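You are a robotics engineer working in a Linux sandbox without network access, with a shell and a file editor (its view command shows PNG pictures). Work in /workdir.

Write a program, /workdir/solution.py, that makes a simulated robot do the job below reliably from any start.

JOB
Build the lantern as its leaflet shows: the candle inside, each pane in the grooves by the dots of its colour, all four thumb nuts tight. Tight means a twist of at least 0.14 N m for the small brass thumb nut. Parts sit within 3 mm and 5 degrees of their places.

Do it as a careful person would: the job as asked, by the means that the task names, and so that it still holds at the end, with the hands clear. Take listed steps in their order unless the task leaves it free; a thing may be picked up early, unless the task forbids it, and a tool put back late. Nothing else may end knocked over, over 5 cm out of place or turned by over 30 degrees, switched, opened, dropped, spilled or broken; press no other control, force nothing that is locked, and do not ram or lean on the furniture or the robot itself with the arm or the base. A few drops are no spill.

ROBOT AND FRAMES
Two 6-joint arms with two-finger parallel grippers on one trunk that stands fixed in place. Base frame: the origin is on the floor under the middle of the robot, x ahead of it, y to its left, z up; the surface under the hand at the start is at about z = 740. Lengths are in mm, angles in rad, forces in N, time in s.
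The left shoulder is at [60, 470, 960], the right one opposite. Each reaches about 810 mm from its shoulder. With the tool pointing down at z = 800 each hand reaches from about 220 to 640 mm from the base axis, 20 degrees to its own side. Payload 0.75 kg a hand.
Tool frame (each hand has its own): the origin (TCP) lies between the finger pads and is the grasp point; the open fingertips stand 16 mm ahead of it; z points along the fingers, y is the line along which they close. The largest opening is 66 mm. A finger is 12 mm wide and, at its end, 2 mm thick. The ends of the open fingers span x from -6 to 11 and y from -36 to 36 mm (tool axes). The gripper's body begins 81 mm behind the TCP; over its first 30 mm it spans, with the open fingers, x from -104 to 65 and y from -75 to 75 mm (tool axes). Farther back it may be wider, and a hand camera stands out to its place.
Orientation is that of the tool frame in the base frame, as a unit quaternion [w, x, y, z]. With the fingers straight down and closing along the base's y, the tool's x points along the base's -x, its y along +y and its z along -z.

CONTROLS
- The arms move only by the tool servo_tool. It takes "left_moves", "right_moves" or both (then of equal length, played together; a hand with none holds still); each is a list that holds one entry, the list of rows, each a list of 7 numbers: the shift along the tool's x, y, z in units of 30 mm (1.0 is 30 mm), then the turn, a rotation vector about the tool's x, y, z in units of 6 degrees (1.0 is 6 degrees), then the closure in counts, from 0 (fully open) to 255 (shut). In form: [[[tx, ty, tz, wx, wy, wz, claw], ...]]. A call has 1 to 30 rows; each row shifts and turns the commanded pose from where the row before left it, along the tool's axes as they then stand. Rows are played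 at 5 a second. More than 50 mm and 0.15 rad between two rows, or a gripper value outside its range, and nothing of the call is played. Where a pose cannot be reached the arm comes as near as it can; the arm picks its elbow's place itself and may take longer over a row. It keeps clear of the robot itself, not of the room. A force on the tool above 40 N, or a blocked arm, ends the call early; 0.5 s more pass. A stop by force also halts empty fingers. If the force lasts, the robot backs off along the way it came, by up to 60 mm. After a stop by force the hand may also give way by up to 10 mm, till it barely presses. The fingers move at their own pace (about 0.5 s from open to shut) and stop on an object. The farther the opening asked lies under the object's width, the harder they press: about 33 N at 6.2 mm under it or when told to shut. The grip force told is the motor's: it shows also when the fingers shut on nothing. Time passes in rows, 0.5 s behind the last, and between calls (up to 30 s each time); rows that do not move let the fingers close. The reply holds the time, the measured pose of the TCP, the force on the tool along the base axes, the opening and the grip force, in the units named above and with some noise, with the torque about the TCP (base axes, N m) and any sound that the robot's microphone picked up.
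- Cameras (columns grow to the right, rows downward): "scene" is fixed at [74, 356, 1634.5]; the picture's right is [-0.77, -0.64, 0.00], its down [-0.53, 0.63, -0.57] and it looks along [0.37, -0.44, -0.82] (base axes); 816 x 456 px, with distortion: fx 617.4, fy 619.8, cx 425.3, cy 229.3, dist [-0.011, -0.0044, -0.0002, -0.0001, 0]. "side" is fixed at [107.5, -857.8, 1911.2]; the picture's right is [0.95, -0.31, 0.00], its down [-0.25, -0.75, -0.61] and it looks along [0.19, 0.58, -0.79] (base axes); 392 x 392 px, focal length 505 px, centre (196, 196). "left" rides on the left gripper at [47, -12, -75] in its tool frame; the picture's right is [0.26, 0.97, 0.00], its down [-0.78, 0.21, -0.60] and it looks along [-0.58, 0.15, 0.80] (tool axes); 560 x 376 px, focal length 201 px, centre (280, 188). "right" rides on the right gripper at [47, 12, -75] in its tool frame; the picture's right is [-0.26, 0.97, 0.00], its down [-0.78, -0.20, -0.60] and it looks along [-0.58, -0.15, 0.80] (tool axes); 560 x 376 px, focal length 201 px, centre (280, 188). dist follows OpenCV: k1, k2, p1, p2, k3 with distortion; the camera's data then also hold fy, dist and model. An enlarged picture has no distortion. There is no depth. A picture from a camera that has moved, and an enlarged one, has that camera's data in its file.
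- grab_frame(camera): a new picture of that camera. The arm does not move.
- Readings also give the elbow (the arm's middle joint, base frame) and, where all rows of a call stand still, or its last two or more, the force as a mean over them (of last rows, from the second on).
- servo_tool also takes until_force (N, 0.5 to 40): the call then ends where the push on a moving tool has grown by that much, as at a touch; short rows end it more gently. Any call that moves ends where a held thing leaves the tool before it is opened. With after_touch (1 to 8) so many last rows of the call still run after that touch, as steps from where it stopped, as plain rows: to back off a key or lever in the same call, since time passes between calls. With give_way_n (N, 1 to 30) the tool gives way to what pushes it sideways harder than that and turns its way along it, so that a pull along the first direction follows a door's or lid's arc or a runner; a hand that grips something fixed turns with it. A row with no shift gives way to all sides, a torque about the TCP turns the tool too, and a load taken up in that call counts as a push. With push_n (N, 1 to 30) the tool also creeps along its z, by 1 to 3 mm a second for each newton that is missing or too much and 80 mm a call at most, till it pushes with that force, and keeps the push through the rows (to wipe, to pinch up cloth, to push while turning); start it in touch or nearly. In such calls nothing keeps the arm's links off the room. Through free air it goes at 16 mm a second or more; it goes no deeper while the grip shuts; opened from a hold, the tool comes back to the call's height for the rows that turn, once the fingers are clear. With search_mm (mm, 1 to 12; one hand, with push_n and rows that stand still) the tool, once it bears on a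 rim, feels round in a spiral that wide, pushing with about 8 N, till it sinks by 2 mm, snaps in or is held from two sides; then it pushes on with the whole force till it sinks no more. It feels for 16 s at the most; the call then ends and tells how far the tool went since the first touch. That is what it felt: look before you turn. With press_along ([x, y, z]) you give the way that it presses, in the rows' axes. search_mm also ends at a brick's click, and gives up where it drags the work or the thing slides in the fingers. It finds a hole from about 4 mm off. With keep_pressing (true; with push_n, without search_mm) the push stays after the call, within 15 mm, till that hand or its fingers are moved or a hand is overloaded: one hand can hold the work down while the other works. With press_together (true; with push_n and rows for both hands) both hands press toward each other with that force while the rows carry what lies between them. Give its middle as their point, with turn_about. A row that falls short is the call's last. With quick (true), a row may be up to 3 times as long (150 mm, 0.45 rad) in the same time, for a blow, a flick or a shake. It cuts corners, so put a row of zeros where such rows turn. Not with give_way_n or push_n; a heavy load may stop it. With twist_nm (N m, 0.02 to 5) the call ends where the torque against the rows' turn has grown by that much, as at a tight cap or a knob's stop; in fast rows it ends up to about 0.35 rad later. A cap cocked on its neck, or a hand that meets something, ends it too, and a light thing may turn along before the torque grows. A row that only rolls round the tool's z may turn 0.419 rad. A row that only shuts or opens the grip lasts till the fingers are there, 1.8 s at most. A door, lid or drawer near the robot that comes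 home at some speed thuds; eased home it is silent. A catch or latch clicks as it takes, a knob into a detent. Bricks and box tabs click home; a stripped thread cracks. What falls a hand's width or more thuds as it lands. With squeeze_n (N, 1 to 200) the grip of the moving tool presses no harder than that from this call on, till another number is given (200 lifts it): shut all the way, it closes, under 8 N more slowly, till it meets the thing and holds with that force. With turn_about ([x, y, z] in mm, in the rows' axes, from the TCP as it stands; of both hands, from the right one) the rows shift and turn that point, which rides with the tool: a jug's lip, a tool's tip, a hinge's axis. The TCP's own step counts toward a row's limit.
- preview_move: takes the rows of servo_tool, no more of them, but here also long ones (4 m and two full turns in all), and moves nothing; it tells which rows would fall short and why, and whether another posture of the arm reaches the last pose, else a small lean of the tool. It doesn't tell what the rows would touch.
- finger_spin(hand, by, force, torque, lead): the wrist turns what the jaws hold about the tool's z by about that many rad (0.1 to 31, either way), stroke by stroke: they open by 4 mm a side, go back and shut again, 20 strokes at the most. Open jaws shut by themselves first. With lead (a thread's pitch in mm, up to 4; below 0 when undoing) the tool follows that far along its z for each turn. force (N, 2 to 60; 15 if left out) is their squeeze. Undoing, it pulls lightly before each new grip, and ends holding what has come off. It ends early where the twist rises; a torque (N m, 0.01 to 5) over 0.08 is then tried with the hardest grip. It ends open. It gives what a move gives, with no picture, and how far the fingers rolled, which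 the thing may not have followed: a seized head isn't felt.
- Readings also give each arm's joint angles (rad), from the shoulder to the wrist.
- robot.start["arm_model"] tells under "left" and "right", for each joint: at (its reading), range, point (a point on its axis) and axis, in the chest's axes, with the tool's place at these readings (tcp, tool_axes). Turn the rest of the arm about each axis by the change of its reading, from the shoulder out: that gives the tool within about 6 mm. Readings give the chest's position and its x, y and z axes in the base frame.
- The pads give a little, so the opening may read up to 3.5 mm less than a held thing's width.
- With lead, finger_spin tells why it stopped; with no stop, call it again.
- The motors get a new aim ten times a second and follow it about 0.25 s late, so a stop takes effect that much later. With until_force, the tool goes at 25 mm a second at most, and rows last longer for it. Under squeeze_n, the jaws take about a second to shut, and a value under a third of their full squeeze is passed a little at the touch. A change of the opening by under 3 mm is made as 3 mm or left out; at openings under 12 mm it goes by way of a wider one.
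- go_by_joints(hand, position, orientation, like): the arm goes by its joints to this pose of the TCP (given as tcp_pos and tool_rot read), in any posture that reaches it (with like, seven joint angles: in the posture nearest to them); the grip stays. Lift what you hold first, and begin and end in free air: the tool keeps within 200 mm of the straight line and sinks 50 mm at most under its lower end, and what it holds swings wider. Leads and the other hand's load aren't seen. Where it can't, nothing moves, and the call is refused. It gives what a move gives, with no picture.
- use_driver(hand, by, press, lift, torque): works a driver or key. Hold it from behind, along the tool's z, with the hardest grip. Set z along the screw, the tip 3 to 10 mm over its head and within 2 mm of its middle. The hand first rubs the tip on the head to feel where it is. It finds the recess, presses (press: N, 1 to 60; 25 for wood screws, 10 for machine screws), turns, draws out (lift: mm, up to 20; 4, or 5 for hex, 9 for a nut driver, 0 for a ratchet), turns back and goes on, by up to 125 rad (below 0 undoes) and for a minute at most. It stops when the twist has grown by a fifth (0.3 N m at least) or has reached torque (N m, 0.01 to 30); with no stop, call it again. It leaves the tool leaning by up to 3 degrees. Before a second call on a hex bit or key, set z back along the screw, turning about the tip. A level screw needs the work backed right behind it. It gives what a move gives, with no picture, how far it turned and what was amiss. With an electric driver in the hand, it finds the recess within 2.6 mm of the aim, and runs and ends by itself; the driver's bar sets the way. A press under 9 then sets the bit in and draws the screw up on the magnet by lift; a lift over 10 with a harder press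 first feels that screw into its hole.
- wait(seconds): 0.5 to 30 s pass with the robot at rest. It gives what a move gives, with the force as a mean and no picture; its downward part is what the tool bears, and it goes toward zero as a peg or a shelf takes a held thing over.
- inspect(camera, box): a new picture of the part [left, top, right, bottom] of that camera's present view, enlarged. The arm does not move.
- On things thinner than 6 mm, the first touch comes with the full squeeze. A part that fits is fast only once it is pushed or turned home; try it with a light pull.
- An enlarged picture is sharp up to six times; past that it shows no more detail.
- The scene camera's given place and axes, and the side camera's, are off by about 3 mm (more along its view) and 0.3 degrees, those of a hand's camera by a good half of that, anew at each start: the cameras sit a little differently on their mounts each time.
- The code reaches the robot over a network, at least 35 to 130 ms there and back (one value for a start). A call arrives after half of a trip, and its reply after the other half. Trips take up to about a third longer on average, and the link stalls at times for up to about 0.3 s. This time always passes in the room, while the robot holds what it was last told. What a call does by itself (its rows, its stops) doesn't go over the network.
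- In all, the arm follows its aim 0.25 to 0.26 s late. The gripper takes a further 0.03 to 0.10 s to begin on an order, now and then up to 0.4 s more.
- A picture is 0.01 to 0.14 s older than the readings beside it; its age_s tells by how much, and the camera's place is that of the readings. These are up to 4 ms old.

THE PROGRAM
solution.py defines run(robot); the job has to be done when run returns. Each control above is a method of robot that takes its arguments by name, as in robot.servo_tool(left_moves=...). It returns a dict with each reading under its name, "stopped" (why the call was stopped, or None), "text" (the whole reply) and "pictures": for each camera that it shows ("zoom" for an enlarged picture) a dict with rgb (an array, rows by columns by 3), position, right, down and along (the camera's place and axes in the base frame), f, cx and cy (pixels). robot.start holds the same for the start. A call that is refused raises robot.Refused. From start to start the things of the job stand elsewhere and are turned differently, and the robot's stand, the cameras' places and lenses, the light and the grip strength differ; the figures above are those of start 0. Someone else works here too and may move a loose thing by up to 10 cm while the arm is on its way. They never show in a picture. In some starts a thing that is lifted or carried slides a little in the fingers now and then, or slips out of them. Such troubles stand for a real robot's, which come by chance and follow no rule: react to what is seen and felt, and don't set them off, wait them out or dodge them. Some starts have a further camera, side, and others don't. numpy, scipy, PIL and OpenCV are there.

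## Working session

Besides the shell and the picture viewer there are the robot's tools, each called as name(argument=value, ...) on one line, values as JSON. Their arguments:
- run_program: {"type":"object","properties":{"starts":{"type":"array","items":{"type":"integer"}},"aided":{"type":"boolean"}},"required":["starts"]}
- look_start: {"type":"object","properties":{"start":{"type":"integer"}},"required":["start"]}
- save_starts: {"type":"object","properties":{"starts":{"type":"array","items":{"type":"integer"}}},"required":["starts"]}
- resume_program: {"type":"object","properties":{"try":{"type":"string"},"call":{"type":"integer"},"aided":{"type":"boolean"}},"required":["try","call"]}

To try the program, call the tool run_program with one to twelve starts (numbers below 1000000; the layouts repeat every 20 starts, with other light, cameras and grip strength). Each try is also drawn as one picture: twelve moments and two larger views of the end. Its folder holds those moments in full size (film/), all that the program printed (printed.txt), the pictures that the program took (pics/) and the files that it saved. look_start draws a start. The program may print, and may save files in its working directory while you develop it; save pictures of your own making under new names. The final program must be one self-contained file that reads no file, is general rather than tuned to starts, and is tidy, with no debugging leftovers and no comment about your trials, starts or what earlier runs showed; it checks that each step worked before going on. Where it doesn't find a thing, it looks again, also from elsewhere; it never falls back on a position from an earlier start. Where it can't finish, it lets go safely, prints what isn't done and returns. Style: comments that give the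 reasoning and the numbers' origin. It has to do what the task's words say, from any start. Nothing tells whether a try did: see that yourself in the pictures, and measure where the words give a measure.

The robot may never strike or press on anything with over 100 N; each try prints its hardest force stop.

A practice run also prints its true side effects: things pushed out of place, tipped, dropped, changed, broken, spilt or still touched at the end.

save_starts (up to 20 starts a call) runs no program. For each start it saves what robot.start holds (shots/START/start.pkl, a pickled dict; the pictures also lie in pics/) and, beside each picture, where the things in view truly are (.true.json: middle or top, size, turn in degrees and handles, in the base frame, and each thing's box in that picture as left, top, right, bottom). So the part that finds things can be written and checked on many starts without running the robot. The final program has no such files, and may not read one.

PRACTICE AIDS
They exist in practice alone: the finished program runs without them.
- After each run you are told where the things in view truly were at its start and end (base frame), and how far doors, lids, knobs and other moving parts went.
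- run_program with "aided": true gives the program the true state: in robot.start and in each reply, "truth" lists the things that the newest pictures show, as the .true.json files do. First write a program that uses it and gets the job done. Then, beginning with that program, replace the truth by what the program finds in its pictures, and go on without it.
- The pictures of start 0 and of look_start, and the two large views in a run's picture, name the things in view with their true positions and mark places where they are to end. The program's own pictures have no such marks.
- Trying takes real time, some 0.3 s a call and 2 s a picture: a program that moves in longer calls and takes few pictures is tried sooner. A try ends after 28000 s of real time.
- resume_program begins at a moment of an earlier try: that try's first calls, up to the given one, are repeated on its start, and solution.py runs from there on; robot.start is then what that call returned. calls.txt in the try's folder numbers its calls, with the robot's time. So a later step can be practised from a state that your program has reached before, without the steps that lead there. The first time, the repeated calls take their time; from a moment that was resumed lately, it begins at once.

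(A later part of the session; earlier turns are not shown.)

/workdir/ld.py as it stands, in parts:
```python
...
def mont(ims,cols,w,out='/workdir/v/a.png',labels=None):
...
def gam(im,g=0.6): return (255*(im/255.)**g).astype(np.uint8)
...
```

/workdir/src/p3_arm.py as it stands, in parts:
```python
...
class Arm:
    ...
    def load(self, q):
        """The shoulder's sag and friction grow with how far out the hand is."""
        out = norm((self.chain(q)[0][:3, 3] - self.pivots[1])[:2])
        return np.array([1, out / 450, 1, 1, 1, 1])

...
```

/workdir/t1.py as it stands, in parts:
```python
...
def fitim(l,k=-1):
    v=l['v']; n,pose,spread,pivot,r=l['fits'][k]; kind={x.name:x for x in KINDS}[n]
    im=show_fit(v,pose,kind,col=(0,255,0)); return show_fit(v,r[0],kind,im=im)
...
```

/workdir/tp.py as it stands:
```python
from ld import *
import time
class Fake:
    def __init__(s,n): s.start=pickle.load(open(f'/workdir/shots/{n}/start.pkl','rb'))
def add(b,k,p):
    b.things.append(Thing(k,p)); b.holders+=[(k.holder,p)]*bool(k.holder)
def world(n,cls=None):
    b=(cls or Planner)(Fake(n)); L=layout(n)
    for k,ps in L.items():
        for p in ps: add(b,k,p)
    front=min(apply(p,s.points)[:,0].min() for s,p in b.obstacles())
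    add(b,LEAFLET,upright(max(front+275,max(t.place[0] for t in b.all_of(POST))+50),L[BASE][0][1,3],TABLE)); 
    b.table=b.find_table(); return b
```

```bash
cd /workdir && cat src/p2_view.py && cat ld.py rs.py t1.py | head -120
```

```text
# ----------------------------------------------------------------------------
# Pictures
# ----------------------------------------------------------------------------

def camera_pose(picture):
    axes = np.array([picture["right"], picture["down"], picture["along"]]).T
    return frame(picture["position"], Rotation.from_matrix(axes).as_matrix())


class View:
    """A picture with the pose of its camera and, for a hand's, the state of that arm."""

    def __init__(self, picture, camera, arm=None):
        self.rgb, self.camera, self.f = picture["rgb"], camera, picture["f"]
        # The given centre counts from a pixel's corner, OpenCV from its middle.
        self.lens = np.array([[self.f, 0, picture["cx"] - 0.5],
                              [0, picture.get("fy", self.f), picture["cy"] - 0.5], [0, 0, 1]])
        self.size = np.array(self.rgb.shape[1::-1])
        self.side = arm and arm.side
        if arm:
            self.q, self.tool, self.width = arm.q.copy(), arm.pose, arm.width

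    def project(self, points):
        seen = apply(inverse(self.camera), points) @ self.lens.T
        return seen[..., :2] / np.maximum(seen[..., 2:], 1.0)

    def shows(self, pixels, border=0):
        return ((pixels > border) & (pixels < self.size - 1 - border)).all(axis=-1)

    def sees(self, points, others=()):
        """Which points are in the picture and hidden by neither the fingers nor the other solids."""
        seen = self.shows(self.project(points), 4)
        for solid, pose in [*(fingers_at(self.tool, self.width) if self.side else ()), *others]:
            back = inverse(pose)
            seen &= ~solid.hides(apply(back, self.camera[:3, 3]), apply(back, points), 1.0)
        return seen

    def scale_at(self, point):
        """Pixels a mm."""
        return self.f / max(apply(inverse(self.camera), point)[2], 1.0)

    def box_round(self, points, margin):
        """The box to enlarge so that the points fill the picture; None for all of it."""
        pixels = np.clip(self.project(points), 0, self.size)
        low, high = pixels.min(axis=0), pixels.max(axis=0)
        share = max(((high - low) / self.size).max() * margin, 1 / 6)   # sharp up to six times
        if share > 0.92:
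            return None
        half = self.size * share / 2
        middle = np.clip((low + high) / 2, half, self.size - half)
        return [int(round(v)) for v in np.r_[middle - half, middle + half]]

    def plan(self, plane, half, scale, image=None):
        """The picture as it lies on a plane's x and y, and the map from there back to pixels."""
        to_mm = np.array([[1 / scale, 0, -half], [0, 1 / scale, -half], [0, 0, 1]])
        back = self.lens @ (inverse(self.camera) @ plane)[:3, [0, 1, 3]] @ to_mm
        count = int(2 * half * scale) + 1
        flat = cv2.warpPerspective(self.rgb if image is None else image, back, (count, count),
                                   flags=cv2.WARP_INVERSE_MAP | cv2.INTER_LINEAR)
        grid = np.arange(count)
        flat[back[2, 0] * grid + back[2, 1] * grid[:, None] + back[2, 2] < 10] = 0   # behind the lens
        return flat, back


def colour_map(rgb, colour):
    """How clearly each pixel has a named colour, from 0 to 1.

    Hues are ratios of the channels, with room for the cameras' colour casts.
    Brightness is taken against the lit table, as the exposure varies.
    """
    r, g, b = np.moveaxis(rgb.astype(np.float32) + 8, -1, 0)
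    wood = (r > 1.1 * g) & (r < 1.6 * g) & (b < 0.7 * g) & (b > 0.45 * g) & (r > 90)
    light = np.maximum(r, g) / (np.percentile(r[wood], 60) if wood.mean() > 0.03 else 160)
    tests = {
        "red": lambda: [(r - 1.9 * np.maximum(g, b)) / r * 3, (r - 40) / 10],
        "green": lambda: [(g - 1.25 * np.maximum(r, b)) / g * 4],
        "blue": lambda: [(b - 1.35 * np.maximum(r, g)) / b * 4],
        "yellow": lambda: [(g - 2.4 * b) / g * 4, (g / r - 0.68) * 15],
        "teal": lambda: [(np.minimum(g, b) - 1.4 * r) / g * 5],
        "brass": lambda: [(g * g / (r * b) - 1.45) * 4, (r / g - 0.85) * 10],
        "white": lambda: [(b / np.maximum(r, g) - 0.6) * 8, (light - 0.5) * 8],
        "black": lambda: [(0.42 - light) * 10, (b / r - 0.6) * 6],
        "brown": lambda: [(0.6 - light) * 8, (r / g - 1.08) * 12],
    }[colour]()
    return np.prod(np.clip(tests, 0, 1), axis=0, dtype=np.float32)


def spot(kind, view, middle, half, yaws=None, count=1):
    """Where within a level square a picture shows the cues of a kind: [(score, pose)].

    The score is the product of the cues' shares, so every cue has to be there.
    """
    scale = float(np.clip(50 / half, 0.4, 1))
    shown = np.ones(view.rgb.shape[:2], np.float32)
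    for solid, pose in fingers_at(view.tool, view.width) if view.side else ():
        cv2.fillConvexPoly(shown, cv2.convexHull(view.project(apply(pose, solid.points)).astype(np.int32)), 0)
    blur = 0.6 / scale * view.scale_at(middle)
    maps = []
    for colour, _ in kind.cues:
        there = colour_map(view.rgb, colour.split()[-1])
        maps.append(cv2.GaussianBlur((1 - there if colour.startswith("no ") else there) * shown, (0, 0), blur))
    if yaws is None:
        yaws = np.arange(0, kind.period or 0.01, 0.3 if kind is POST else 0.06)
    scores = []
    for yaw in yaws:
        stand = upright(*middle, yaw)
        means = [np.mean([view.plan(frame(point), half, scale, image)[0] for point in apply(stand, points)], axis=0)
                 for image, (_, points) in zip(maps, kind.cues)]
        scores.append(np.prod(means, axis=0))
    best, turned, found = np.max(scores, axis=0), np.argmax(scores, axis=0), []
    for _ in range(count):
        row, column = np.unravel_index(best.argmax(), best.shape)
        x, y = np.array([column, row]) / scale - half + middle[:2]
        found.append((float(best[row, column]), upright(x, y, middle[2], yaws[turned[row, column]])))
        cv2.circle(best, (int(column), int(row)), int(19 * scale), 0, -1)
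    return found


def draw_dots(dots, half, scale):
    """Dots as a picture to match."""
    count = int(2 * half * scale) + 1
    image = np.zeros((count, count), np.uint8)
    for x, y, radius in dots:
        centre = np.round((np.array([x, y]) + half) * scale * 16).astype(int)
        cv2.circle(image, tuple(centre), int(radius * scale * 16), 255, -1, cv2.LINE_AA, 4)
    return image.astype(np.float32) / 255


def peak_shift(a, b, c):
    """Where the top of a parabola through three neighbours lies."""
    return 0.5 * (a - c) / np.minimum(a - 2 * b + c, -1e-9)


def match_dots(view, pose, dots, chosen, search):
    """Find the chosen painted dots within so many mm of where the pose puts them."""
    half, scale = 78, 4
    flat, back = view.plan(pose, half, scale, view.rgb.max(axis=2).astype(np.float32))
    blur = max(0.7, 0.6 * scale / view.scale_at(pose[:3, 3]))
    model = cv2.GaussianBlur(draw_dots(dots, half, scale), (0, 0), blur)
    points, pixels, m = [], [], int(search * scale)
    for x, y, radius in dots[chosen]:
        place = (np.array([x, y]) + half) * scale
        (u, v), w = place.round().astype(int), int((radius + 1.3) * scale)
        score = cv2.matchTemplate(flat[v - w - m:v + w + m + 1, u - w - m:u + w + m + 1],
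                                  model[v - w:v + w + 1, u - w:u + w + 1], cv2.TM_CCOEFF_NORMED)
        row, column = np.unravel_index(score.argmax(), score.shape)
        if score[row, column] > 0.8 and 0 < min(row, column) and max(row, column) < 2 * m:
            place += [column - m + peak_shift(*score[row, column - 1:column + 2]),
                      row - m + peak_shift(*score[row - 1:row + 2, column])]
            pixel = back @ [*place, 1]
            points.append((x, y, 0))
            pixels.append(pixel[:2] / pixel[2])
    return np.reshape(points, (-1, 3)), np.reshape(pixels, (-1, 2))


def fit_dots(view, guess, dots, level=False):
    """The pose of a painted face, and the number of its dots that bear it out.

    The large dots go first, as the small ones stand too close for a wide search.
    A face known to be level needs fewer: its height and lean are then held to what a calibrated arm makes of them.
    """
    hold = 0.1 / np.array([50, 50, 0.5, 0.002, 0.002, 1]) * level
    step = np.zeros(6)
    for search, smallest in ((4.5, 2.9), (3, 2.9), (2, 1.4), (1.5, 0), (1, 0)):
        points, pixels = match_dots(view, nudged(guess, step), dots, dots[:, 2] > smallest, search)
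        if len(points) < (2 if level else 6):
            return guess, 0
        fit = least_squares(lambda x: np.r_[(view.project(apply(nudged(guess, x), points)) - pixels).ravel(), x * hold],
                            step, loss="soft_l1", f_scale=0.3, x_scale=[1, 1, 1, .01, .01, .01])
        step = fit.x
    return nudged(guess, step), (norm(fit.fun[:-6].reshape(-1, 2)) < 0.7).sum()


def fit_dots_near(view, guess, dots):
    """The same for a level face that may have been pushed by up to 15 mm."""
    fits = []
    for shift in [np.zeros(3), *circle(6, 0, 6), *circle(12, 0, 12)]:
        fits.append(fit_dots(view, guess @ frame(shift), dots, level=True))
        if fits[-1][1] > 0.4 * len(dots):
            break
    return max(fits, key=lambda fit: fit[1])


def outline(view, pose, kind, others, count=160):
    """Visible points on a part's outline and marks, in its own frame, and their normals in the picture."""
    shape = kind.shape
    pixels = view.project(apply(pose, shape))
    first = cv2.convexHull(pixels.astype(np.float32), returnPoints=False)[:, 0]
    second = np.roll(first, -1)
    sides = pixels[second] - pixels[first]
    ends = np.r_[0, np.cumsum(norm(sides))]
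    side, share = np.divmod(np.interp((np.arange(count) + 0.5) / count * ends[-1], ends, range(len(ends))), 1)
    side = side.astype(int)
    points = shape[first[side]] + share[:, None] * (shape[second[side]] - shape[first[side]])
    along = sides[side]
    if kind.marks is not None:
        at, way, face = kind.marks.transpose(1, 0, 2)
        facing = (unit(apply(inverse(pose), view.camera[:3, 3]) - at) * face).sum(axis=1) > 0.15
        at, way = at[facing], way[facing]
        points = np.vstack([points, at])
        along = np.vstack([along, view.project(apply(pose, at + 0.1 * way)) - view.project(apply(pose, at))])
    seen = view.sees(apply(pose, points), others)
    return points[seen], (unit(along)[:, ::-1] * (1, -1))[seen]


def edge_maps(view):
    """For 12 directions, how clearly the colour changes along it at each pixel.

    A value of 1 is a few times the picture's own grain and wood texture.
    """
    image = cv2.GaussianBlur(np.sqrt(view.rgb.astype(np.float32)), (0, 0), 1.2)
    dx, dy = cv2.Sobel(image, -1, 1, 0), cv2.Sobel(image, -1, 0, 1)
    xx, xy, yy = (dx * dx).sum(axis=2), (dx * dy).sum(axis=2), (dy * dy).sum(axis=2)
    grain = 3 * np.sqrt(np.median(xx + yy)) + 0.2
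    angles = np.arange(12) * np.pi / 12
    along = np.array([np.sqrt(np.maximum(c * c * xx + 2 * c * s * xy + s * s * yy, 0))
                      for c, s in zip(np.cos(angles), np.sin(angles))], np.float32)
    return np.maximum(along - np.roll(along, 6, axis=0), 0) / np.float32(grain)


def direction_of(normals):
    return np.round(np.arctan2(normals[:, 1], normals[:, 0]) * 12 / np.pi).astype(int) % 12


def fit_outline(view, pose, kind, spread, pivot=None, others=()):
    """Fit a part's outline to the picture's edges: (pose, share of the outline that was found).

    spread tells how far the pose may be off, as shifts and turns in the axes
    of the pivot, which is the part's own frame if left out. A random search
    that narrows in three rounds comes first, then least squares.
    """
    pivot = pose if pivot is None else pivot
    held, spread, maps = inverse(pivot) @ pose, np.maximum(spread, 1e-6), edge_maps(view)
    scale, chance = view.scale_at(apply(pose, kind.shape.mean(axis=0))), np.random.default_rng(0)
    best = np.zeros((1, 6))
    for count, wide, blur in ((8000, 1, 0.8), (3000, 0.25, 0.45), (2000, 0.08, 0.25)):
        points, normals = outline(view, nudged(pivot, best[0]) @ held, kind, others)
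        if len(points) < 25:
            return pose, 0.0
        soft = np.array([cv2.GaussianBlur(m / (m + 1), (0, 0), max(blur * scale, 0.7)) for m in maps])
        soft[:, [0, -1]] = soft[:, :, [0, -1]] = 0
        steps = best[np.arange(count) % len(best)] + chance.normal(size=(count, 6)) * spread * wide
        moved = apply(held, points) @ Rotation.from_rotvec(steps[:, 3:]).inv().as_matrix() + steps[:, None, :3]
        pixels = np.clip(view.project(apply(pivot, moved)).round(), 0, view.size - 1).astype(int)
        score = soft[direction_of(normals), pixels[..., 1], pixels[..., 0]].mean(axis=1)
        best = steps[np.argsort(-score * (1 - 0.01 * norm(steps / spread) ** 2))[:40]]
    step = best[0]
    for reach in (0.8, 0.5, 0.3):
        points, normals = outline(view, nudged(pivot, step) @ held, kind, others)
        if len(points) < 25:
            return pose, 0.0
        pixels = view.project(apply(nudged(pivot, step) @ held, points))
        offsets = np.linspace(-1, 1, 21) * max(reach * scale, 2)
        across = pixels[:, None] + normals[:, None] * offsets[:, None]
        layers = np.broadcast_to(direction_of(normals)[:, None], across.shape[:2])
        profile = ndimage.map_coordinates(maps, [layers, across[..., 1], across[..., 0]], order=1)
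        top = profile.argmax(axis=1)
        strength = profile.max(axis=1) * (top % 20 > 0)
        edges, weight = pixels + normals * offsets[top, None], np.sqrt(strength / (strength + 1))

        def misses(trial):
            off = ((view.project(apply(nudged(pivot, trial) @ held, points)) - edges) * normals).sum(axis=1)
            return np.r_[off * weight, trial / spread]

        fit = least_squares(misses, step, loss="soft_l1", x_scale=spread)
        step = fit.x
    found = (abs(fit.fun[:-6]) < max(0.25 * scale, 1) * weight) & (strength > 0.4)
    return nudged(pivot, step) @ held, found.mean()


import pickle,glob,sys
exec(''.join(open(f).read() for f in sorted(glob.glob('/workdir/src/p*.py'),key=lambda f:f.split('_')[0])))
np.set_printoptions(precision=2,suppress=True,linewidth=200)
def mkview(d):
    v=View.__new__(View); v.__dict__.update(d)
    if v.rgb.ndim<3: v.rgb=cv2.imdecode(v.rgb,1)
    return v
def load(run):
    D=pickle.load(open(f'/workdir/runs/{run}/log.pkl','rb'))
    for l in D['log']: l['v']=mkview(l['view'])
    return D
def tagged(D,tag): return [l['v'] for l in D['log'] if l['tag']==tag]
def mont(ims,cols,w,out='/workdir/v/a.png',labels=None):
    o=[]
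    for i,im in enumerate(ims):
        if im.ndim==2: im=np.dstack([np.clip(im*255 if im.max()<=1.001 else im,0,255).astype(np.uint8)]*3)
        h=int(round(im.shape[0]*w/im.shape[1]))
        im=cv2.resize(np.ascontiguousarray(im[...,::-1]),(w,h),interpolation=cv2.INTER_AREA if w<im.shape[1] else cv2.INTER_CUBIC)
        cv2.putText(im,str(labels[i] if labels else i),(4,14),0,0.5,(0,255,255),1); o.append(im)
    H=max(i.shape[0] for i in o); o=[np.pad(i,((0,H-i.shape[0]),(0,0),(0,0))) for i in o]
    while len(o)%cols: o.append(np.zeros_like(o[0]))
    cv2.imwrite(out,np.vstack([np.hstack(o[k:k+cols]) for k in range(0,len(o),cols)]))
def gam(im,g=0.6): return (255*(im/255.)**g).astype(np.uint8)
def tru(D,name):
    return [upright(*t['centre'],np.radians(t['yaw'])) for t in D['start']['truth'] if name in t['name'] and 'holder' not in t['name'].replace(name,'')]
def grid(flat,half,scale,step=10,col=(255,0,255)):
    im=np.ascontiguousarray(flat); ov=im.copy()
    for k in np.arange(-int(half/step)*step,half+.1,step):
        p=int(round((k+half)*scale)); cv2.line(ov,(p,0),(p,im.shape[0]),col,1); cv2.line(ov,(0,p),(im.shape[1],p),col,1)
    im=cv2.addWeighted(im,.65,ov,.35,0)
    for k in np.arange(-int(half/step)*step,half+.1,step):
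        p=int(round((k+half)*scale)); cv2.putText(im,'%g'%k,(p-8,im.shape[0]-4),0,.38,(0,255,0),1); cv2.putText(im,'%g'%k,(0,p+4),0,.38,(0,255,0),1)
    return im
def draw(v,segs,col=(255,0,255),im=None,z=1):
    im=cv2.resize(v.rgb,None,fx=z,fy=z,interpolation=cv2.INTER_CUBIC) if im is None else im
    for s in segs:
        p=((v.project(s)+.5)*z-.5)*16
        cv2.polylines(im,[p.round().astype(np.int32)],False,col,1,cv2.LINE_AA,4)
    return im
def show_fit(v,P,shape,others=(),z=1,im=None,col=(255,0,255)):
    im=gam(v.rgb).copy() if im is None else im
    pts,_=outline(v,P,shape,others)
    for p in v.project(apply(P,pts)): cv2.circle(im,tuple((p*16).round().astype(int)),14,col,-1,cv2.LINE_AA,4)
    return im
import json
def layout(n):
    th={}
    for f in glob.glob(f'/workdir/shots/{n%20}/pics/000_*.true.json'):
        for t in json.load(open(f))['things']: th[(t['name'],tuple(t['centre']))]=t
    out={}
    for t in th.values():
        for key,k in KEYS.items():
            if key in t['name'] and 'holder' not in t['name']: out.setdefault(k,[]).append(upright(*t['centre'][:2],k.level,np.radians(t['yaw'])))
    return out
KEYS={'lantern base':BASE,'lantern roof':ROOF,'grooved post':POST,'small brass thumb':NUT,'battery candle':CANDLE,**{c+' pane':k for c,k in PANES.items()}}
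"""offline restore of a checkpoint"""
from ld import *
src=open('/workdir/src/dev.py').read()
exec(src[src.index('KN={'):src.index('def checkpoint')]); exec(src[src.index('def restore'):src.index('def traced')].replace('Counting(robot)','robot').replace("CALLS[0]=st['call']; ",''))
class F: start={}
def ck(run,name): return restore(F(),pickle.load(open(f'/workdir/runs/{run}/ck_{name}.pkl','rb')))
def rel(P): return np.r_[P[:3,3],np.degrees(turn_vector(P))].round(1)
from ld import *
def fitim(l,k=-1):
    v=l['v']; n,pose,spread,pivot,r=l['fits'][k]; kind={x.name:x for x in KINDS}[n]
    im=show_fit(v,pose,kind,col=(0,255,0)); return show_fit(v,r[0],kind,im=im)
if __name__=='__main__':
    D=load('025_start41'); L=D['log']; ims=[fitim(L[i]) for i in (249,250)]
    D=load('025_start44'); L=D['log']; ims+=[fitim(L[i]) for i in (143,144,146,148,150,153,157)]
    mont(ims,3,500,labels=[249,250,143,144,146,148,150,153,157])
```

```bash
cd /workdir && sed -n 150,170p runs/027_start56/note.txt | cut -c1-230; cat > t4.py <<'E'
from t1 import *
D=load('027_start56'); L=D['log']
ims=[];lab=[]
for i in range(118,125):
    l=L[i]
    if l.get('fits'):
        k=int(np.argmax([f[-1][1] for f in l['fits']]))
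        ims.append(fitim(l,k)); lab.append(f"{i} {l['v'].side} {l['fits'][k][-1][1]:.2f}")
    else: ims.append(gam(l['v'].rgb)); lab.append(i)
mont(ims,3,520,labels=lab)
E
python3 t4.py
```

```text
[326|117] height_over 117.3 off [ -0.8  -0.7 117.3  -0.5   0.9  -0. ] F [-2.8, -1.9, 2.0]
[327|117] trim [ 0.3  0.1 -1.  -0.  -0.1 -0. ] -> [ 0.3  0.1 -1.  -0.  -0.1 -0. ] 0 True
[327|117] height_over 13.0 off [-0.5 -0.  13.   0.   0.1  0. ] F [1.9, 1.5, 4.5]
[328|117] height_over 1.6 off [-1.1 -0.3  1.6  0.1  0.2 -0. ] F [1.5, 2.0, 4.4]
[329|117] height_over 0.4 off [-1.  -0.3  0.4  0.   0.2 -0.3] F [-4.5, -2.8, 7.4]
[330|117] height_over 0.7 off [ 0.2  0.5  0.7  0.2  0.  -0.3] F [-2.1, -0.5, 11.6]
[334|118] shows_in_place post True [0.78]
[334|118] == checkpoint 8post clock 516.6
[339|119] look_again green pane [542.9  15.7] moved 2.6 [1.0]
[340|119] trim [ 0.7 -4.8  0.   0.1 -0.1  1.5] -> [ 1.2  0.2  1.6  0.3 -0.2  0.9] 1 True
[343|119] trim [ 0.4 -2.6 -3.3 -0.4  0.2 -0.5] -> [-0.1 -1.2  0.2  0.2 -0.5  0.1] 2 True
[346|120] look_at_load green pane at [-31.1   0.7  17.8] foot [48.5  0.1 65.9] lean [-58.8   0.8] w 1.7 [0.55, 0.52, 0.57]
[346|120] plan_hand_over [429.9 -59.3 796.5  -3.9  -4.8 -78.6] [  54.6    0.   138.8   -0.  -174.3   -0. ] [  10.     0.    93.    -0.  -174.3   -0. ]
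[349|121] look_at_load green pane at [-20.2   0.7   7.9] foot [42.1  0.5 77. ] lean [-42.    0.2] w 1.7 [0.44, 0.44, 0.59]
[350|121] TROUBLE 9green Trouble('the right hand has no free way to [431. -68. 946.]') advance set_pane hand_over travel
[355|122] look_at_base [ 442.5 -194.9  762.2   -0.    -0.1  -93.3] [110]
[356|122] plan_hand_over [ 431.5 -110.4  797.1   -9.   -10.4  -81.3] [  60.     0.   137.9   -0.  -167.4   -0. ] [  10.     0.    93.    -0.  -167.4   -0. ]
[358|123] look_at_load green pane at [-24.    0.4  21.8] foot [40.7  1.4 88.6] lean [-44.1  -0.9] w 1.7 [0.55, 0.59, 0.62]
[361|124] TROUBLE 11green Trouble("the right hand doesn't see the green pane held out to it") advance set_pane hand_over look_at_offer
[363|124] TROUBLE 12recover Trouble('the right hand has no free way to [ 290. -420. 1020.]') recover search_base lookout use park travel
[365|124] TROUBLE 13recover Trouble('the right hand has no free way to [ 290. -420. 1020.]') recover search_base lookout use park travel
```

View /workdir/v/a.png

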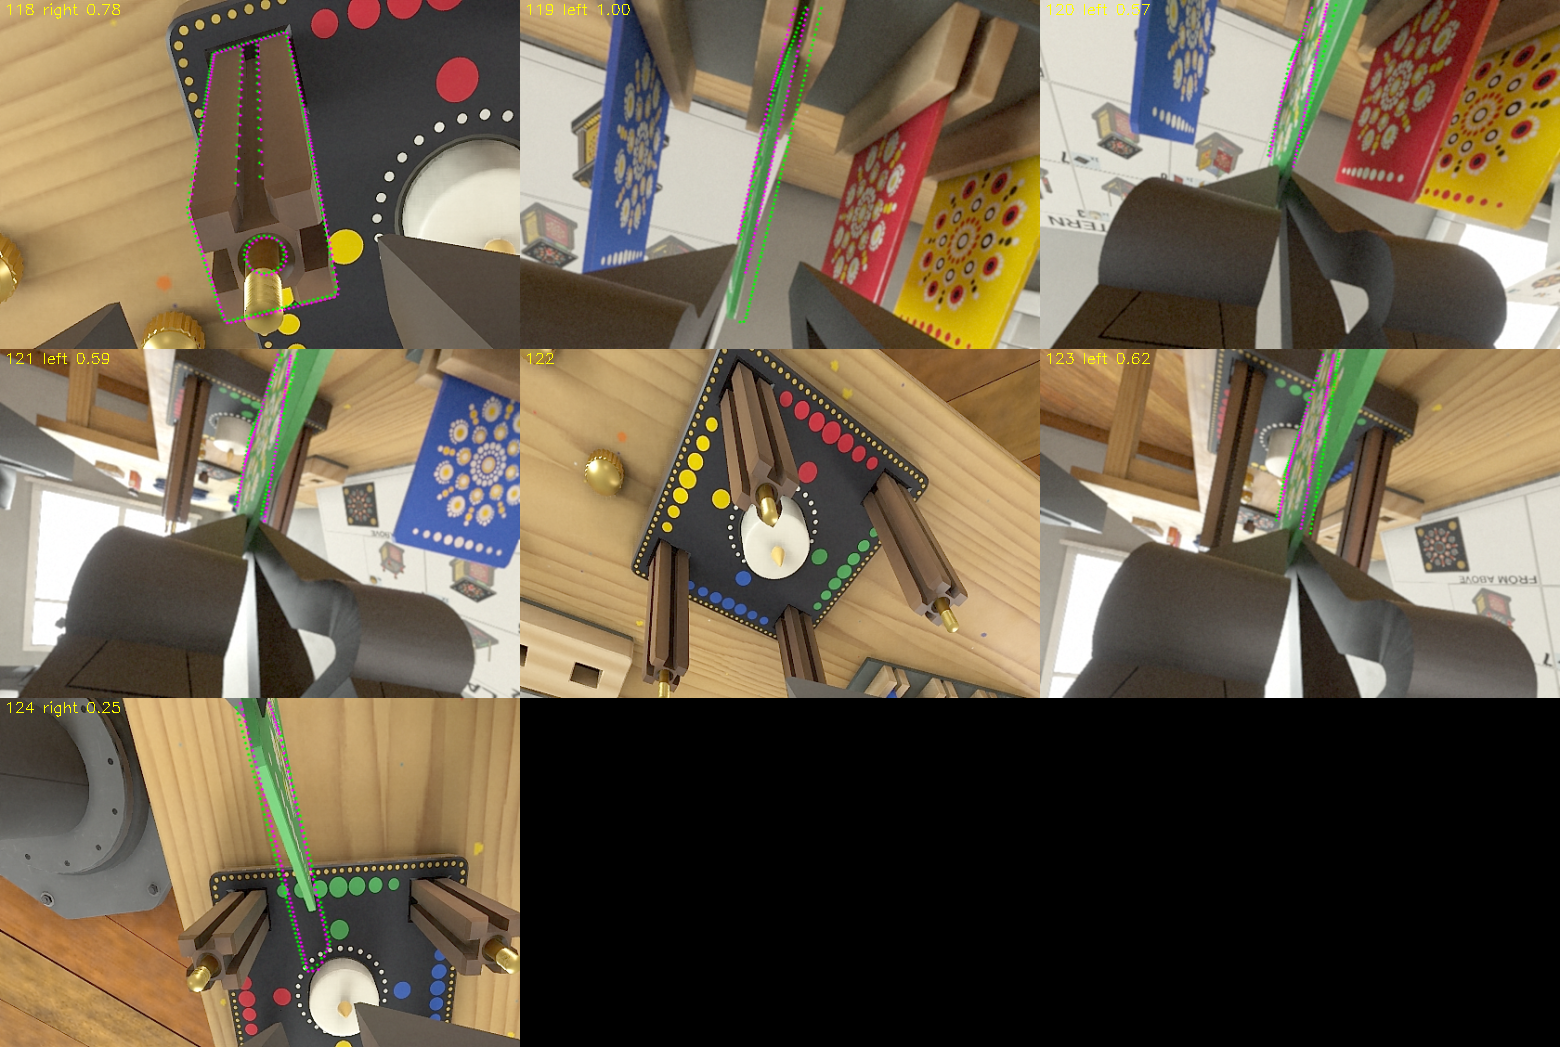

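```bash
cd /workdir && cat src/p1b_kit.py && cat fk.py
```

```text
# ----------------------------------------------------------------------------
# The kit, as measured in enlarged pictures
# ----------------------------------------------------------------------------

TABLE = 740.0
BASE_TOP = TABLE + 22
ROD_TOP = TABLE + 144
HOLDER_TOP = TABLE + 26
RODS = np.array([(47, 47, 0), (-47, 47, 0), (-47, -47, 0), (47, -47, 0)], float)
SIDE_COLOURS = ("yellow", "blue", "green", "red")   # at the base's +x, +y, -x and -y
POST_LENGTH, PANE_HEIGHT, ROOF_PLATE = 108.0, 103.0, 10.0
POCKET = 4.0            # depth of those for the posts and the candle
POST_TOP = BASE_TOP - POCKET + POST_LENGTH
ROOF_TOP = POST_TOP + ROOF_PLATE
NUT_START = 4.0         # a nut meets its thread this far over the roof, six turns from its seat
PITCH = 0.7
TIGHT = 0.14            # N m, from the job


def four_ways(points):
    """The points, and the same turned by one, two and three right angles."""
    return np.vstack([np.asarray(points, float) @ about_z(k * np.pi / 2).T for k in range(4)])


def border_dots():
    """125 gold dots, evenly spread along a square of 126 mm with 3 mm corners."""
    straight, dots = 120, []
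    quarter = straight + 1.5 * np.pi
    for k in range(125):
        side, way = divmod(k * 4 * quarter / 125, quarter)
        arc = max(way - straight, 0) / 3
        spot = (60 + 3 * np.cos(arc), min(way, straight) - 60 + 3 * np.sin(arc), 1.2)
        dots.append(about_z(side * np.pi / 2) @ spot)
    return dots


# A dot is (x, y, radius). SIDE_DOTS has the eight coloured ones of each side of the base.
SIDE_DOTS = four_ways([(35, 0, 5.2)] + [(55.5, 9.5 * k, 5 - 0.65 * abs(k))
                                        for k in range(-3, 4)]).reshape(4, 8, 3)
BASE_DOTS = np.vstack([circle(25.5, 1.5, 28), *SIDE_DOTS, border_dots()])
# The roof's teal dots count by their orange cores, as they are ringed with small dots.
TEAL_DOTS = circle(38.15, 3.2, 16)[1::2]
ROOF_DOTS = np.vstack([TEAL_DOTS, circle(36.3, 2.2, 8), circle(41.6, 3.0, 8), circle(47.05, 2.1, 8)])
FLAT = (1, 1, 0)


def post_marks():
    """Edges inside a post's outline, as (point, direction, normal of the face it is on)."""
    marks = [((9, y, z), UP, (1, 0, 0)) for y in (-1.85, 1.85) for z in np.linspace(8, 100, 16)]
    marks += [(point, np.cross(UP, point), UP) for point in circle(2.9, POST_LENGTH - 1.3, 24)[:6]]
    return four_ways(np.reshape(marks, (-1, 3))).reshape(-1, 3, 3)


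def block(x, y, bottom, top, at=(0, 0, 0)):
    """A box of the given half widths."""
    return Solid(corners((-x, -y, bottom), (x, y, top)) + at)


def drum(radius, bottom, top):
    return Solid(np.vstack([circle(radius * 1.04, z, 12) for z in (bottom, top)]))


@dataclass(eq=False)
class Kind:
    """A kind of part. It is measured by its painted dots if it has them, else by its outline."""
    name: str
    count: int
    level: float            # height of its frame's origin as it is laid out
    period: float           # the turn after which it looks the same; 0 if it is round
    shape: np.ndarray       # points whose hull is its outline
    solids: list            # what the hands keep clear of
    cues: list              # colours, each with points of the part that show it
    score: float = 0.22     # least score of its cues, and least share of its outline that must show:
    share: float = 0.5      # each lies between what true parts and chance patterns reach
    width: float = 0.0      # where it is gripped
    hold: tuple = (0, 0)    # the height of the gripped point, and how far ahead of the TCP that lies
    holder: Solid = None    # the piece of holder that it stands in
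    dots: np.ndarray = None
    marks: np.ndarray = None


def pane_kind(colour):
    return Kind(
        f"{colour} pane", 1, TABLE + 6, np.pi, width=3.0, hold=(93, 0),
        shape=np.vstack([corners((-41, -1.5, 2.5), (41, 1.5, 100.5)),
                         corners((-39.5, -1.2, 0), (39.5, 1.2, PANE_HEIGHT))]),
        solids=[block(41, 1.5, 0, PANE_HEIGHT)], holder=block(50, 25, -6, 20),
        cues=[(colour, [(x, 0, 100) for x in range(-38, 39, 19)]),
              (colour, [(x, 0, z) for x in (-37, 37) for z in (50, 70, 88)]),
              ("no " + colour, [(x, 0, 110) for x in range(-44, 45, 22)] + [(-47, 0, 100), (47, 0, 100)])])


PANES = {colour: pane_kind(colour) for colour in SIDE_COLOURS}
# The frames of the base and the roof lie in their painted faces, all others at the part's foot.
BASE = Kind(
    "base", 1, BASE_TOP, 2 * np.pi, width=5.0, hold=(45, 4), dots=BASE_DOTS,
    shape=corners((-66, -66, -22), (66, 66, 0)),
    solids=[block(66, 66, -22, 0)] + [block(2.5, 2.5, 0, ROD_TOP - BASE_TOP, rod) for rod in RODS],
    cues=[*zip(SIDE_COLOURS, SIDE_DOTS * FLAT), ("black", four_ways([(10, 10, 0), (38, 22, 0)]))])
ROOF = Kind(
    "roof", 1, TABLE + ROOF_PLATE, np.pi / 2, score=0.12, width=24.0, hold=(8, 12), dots=ROOF_DOTS,
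    shape=corners((-66, -66, -ROOF_PLATE), (66, 66, 0)),
    solids=[block(66, 66, -ROOF_PLATE, 0), drum(12, 0, 28)],
    cues=[("teal", np.vstack([TEAL_DOTS * 0.88, TEAL_DOTS * 1.12]) * FLAT),
          ("black", four_ways([(56, 56, 0), (56, 38, 0), (38, 56, 0)]))])
POST = Kind(
    "post", 4, TABLE + 6, np.pi / 2, share=0.6, width=18.0, hold=(78, 0), marks=post_marks(),
    shape=np.vstack([corners((-9, -9, 2.5), (9, 9, 105.5)), corners((-8.3, -8.3, 0), (8.3, 8.3, POST_LENGTH))]),
    solids=[block(9, 9, 0, POST_LENGTH)], holder=block(33, 33, -6, 20),
    cues=[("brown", four_ways([(6, 6, 106)])), ("brown", four_ways([(6, 6, 26), (6, 6, 66)])),
          ("no brown", four_ways([(15, 9, 112), (15, -9, 112)])), ("no brown", four_ways([(17, 12, 21), (17, -12, 21)]))])
NUT = Kind(
    "nut", 4, TABLE, 0, score=0.58, share=0.3, width=20.0, hold=(5.5, 13),
    shape=turned_shape((9.9, 0), (9.9, 10.7), (7.5, 13.3), (4.5, 15.2), (1, 16)),
    solids=[drum(10, 0, 16)], marks=np.array([(point, np.cross(UP, point), UP) for point in circle(9.1, 11)]),
    cues=[("brass", np.vstack([circle(7, 8, 8), circle(3, 8, 4)])), *[("no brass", circle(17, 8, 12))] * 2])
CANDLE = Kind(
    "candle", 1, TABLE, 0, score=0.55, share=0.38, width=38.0, hold=(13, 12),
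    shape=turned_shape((19, 0), (19, 23.3), (18.3, 24)),
    solids=[drum(19, 0, 23), block(4, 4, 23, 42)],
    cues=[("white", circle(15, 22, 12)), *[("no white", circle(31, 14, 12))] * 2])
# Of the leaflet only the foot's line is looked for. The sheet leans back by over 25 degrees.
LEAFLET = Kind(
    "leaflet", 1, TABLE, 2 * np.pi, score=0.55, shape=None,
    solids=[Solid(np.vstack([corners((0, -350, 0), (200, 350, 0)), corners((130, -350, 280), (200, 350, 280))]))],
    cues=[("white", [(2, y, 5) for y in range(-120, 121, 20)]),
          ("no white", [(-5, y, 0) for y in range(-120, 121, 20)]),
          ("white", [(x, y, 2.5 * x) for x in (15, 30) for y in (-100, 0, 100)])])
KINDS = [ROOF, *PANES.values(), POST, CANDLE, NUT, LEAFLET]     # what is looked for beside the base


# ----------------------------------------------------------------------------
# The gripper, in the tool's frame, as seen by the other hand's camera
# ----------------------------------------------------------------------------

FINGER = Solid(np.vstack([corners((-6, 0, 16), (9, 2, 16)), corners((-29, 3, -45), (29, 29, -45)),
                          corners((-22, 3, -73), (22, 29, -73))]))
PALM = [Solid(corners(low, high)) for low, high in (
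    ((-25, -78, -97), (25, 78, -73)),       # rail
    ((20, -26, -93), (66, 26, -70)),        # camera
    ((-120, -32, -140), (30, 32, -96)),     # motor and rear bracket
    ((-45, -45, -240), (45, 45, -140)))]    # wrist
HAND_POINTS = np.vstack([solid.points for solid in PALM] + [FINGER.points + (0, 26, 0), FINGER.points - (0, 55, 0)])
# The plate that the arms stand on, and their feet, as preview_move reports them.
TRUNK = [block(180, 650, 700, 836), block(167, 110, 836, 900, (0, 470, 0)), block(167, 110, 836, 900, (0, -470, 0))]
MIRRORED = np.diag([1.0, -1, 1, 1])


def fingers_at(tool, opening):
    return [(FINGER, tool @ side @ frame((0, opening / 2, 0))) for side in (np.eye(4), MIRRORED)]


"""kinematic dry run of the whole job on the true layouts"""
from tp import *
import builtins; _p=builtins.print
def _q(*a,**k):
    if not(a and str(a[0]).startswith('A nut')): _p(*a,**k)
builtins.print=_q
import ld, traceback
B=[None]; WORST={}; STAGE=['']; TIME=[0]
def check(arm,path):
    b=B[0]; other=b.other(arm)
    for q in path[::2]+path[-1:]:
        tool=arm.pose_at(q); skip=[t for t in b.things if norm((t.place-tool[:3,3])[:2])<(75 if t.kind is BASE and STAGE[0]=='tow' else 22)]
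        g=clearance([(s,tool) for s in PALM],b.obstacles()+gripper_at(other.pose,other.width)); g=min(g,clearance(fingers_at(tool,arm.width),b.obstacles(skip+[t for t in b.things if t.kind.name.endswith('pane') or t.kind is ROOF])))
        if STAGE[0]!='towing' and g<WORST.get(STAGE[0],(3,))[0]: WORST[STAGE[0]]=(round(float(g)),arm.side[0],tool[:3,3].round().tolist())
def follow(s,path,learn=True,**k):
    if path is None or any(q is None for q in path): raise Trouble('no path')
    check(s,path); s.q=path[-1].copy(); TIME[0]+=len(path)/5+.6
def trim(s,goal,*a,**k):
    q=s.angles_for(goal,None,605); assert q is not None,'trim'; s.q=q; TIME[0]+=3; return True
def fingers(s,o):
    s.opening=o; s.width=o or s.next.width-1
def gbj(s,q): s.aim_known=True; s.q=q.copy(); TIME[0]+=3
Arm.follow,Arm.trim,Arm.set_fingers,Arm.go_by_joints,Arm.relax,Arm.next=follow,trim,fingers,gbj,lambda s:None,None
Arm.roll=lambda s,*a,**k:None
Arm.look=lambda s,*a,**k:None
class FJ(Job):
    def look_again(s,arm,t,*a): return 0
    def look_at_base(s,arm,*a): return s.base.pose
    look_at_roof=look_at_base
    def look_at_load(s,arm): pass
    def look_at_offer(s,pane,*a): pane.pose=s.left.pose@pane.held
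    def shows_in_place(s,*a): return True
    def tighten(s,*a): s.walk(WALK[0]); return .2,.2
    def walk(s,d,t=.02): s.note_base(s.base.pose@upright(*RNG[0].normal(size=2)*d,0,RNG[0].normal()*t*d/2))
    def set_pane(s,k): super().set_pane(k); s.walk(WALK[0]/3)
    def search_base(s,arm): s.lookout(arm,s.base.place)
    def stand_on(s,arm,seated): arm.move(seated@inverse(arm.thing.held)); return 0
    def close_on(s,arm,t,tool): arm.next=t.kind; super().close_on(arm,t,tool)
    def tow(s,rod,poses):
        STAGE[0]='towing'; s.right.next=BASE; super().tow(rod,poses); STAGE[0]='tow'; s.walk(WALK[0]*.8,.03); OVER[0]=distances(apply(s.base.pose,BASE_RIM),s.table).max(); OVER[1]+=1
    def run_down(s,arm,nut): arm.move(frame((*nut.place[:2],ROOF_TOP+18.5),arm.pose[:3,:3]))
    def ferry(s,t,*a,**k): COUNT[0]+=1; super().ferry(t,*a,**k)
COUNT=[0]; WALK=[0]; RNG=[np.random.default_rng(0)]; OVER=[0,0]
def dry(n,edit=None):
    b=B[0]=world(n,FJ); WORST.clear(); TIME[0]=0; COUNT[0]=0; t0=time.time(); OVER[:]=0,0
    if edit: edit(b)
    for a in b.arms: a.q=a.angles_for(b.rest_pose(a),1)
    msg='ok'; b.first_stand=b.base.pose
    try:
        while b.unfinished(): STAGE[0]=b.unfinished()[0].name if b.within_reach else 'tow'; b.advance()
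        STAGE[0]='end'; b.free_hands=lambda:None; b.withdraw()
    except Exception as e: msg=f'!! {STAGE[0]} {e!r} '+' '.join(f.name for f in traceback.extract_tb(e.__traceback__)[2:])
    print(n,msg,f'tows {OVER[1]} over {OVER[0]:.0f} ferries {COUNT[0]} sim {TIME[0]:.0f} cpu {time.time()-t0:.0f}',WORST,flush=True); return b
if __name__=='__main__':
    for n in map(int,sys.argv[1:]): dry(n)
```

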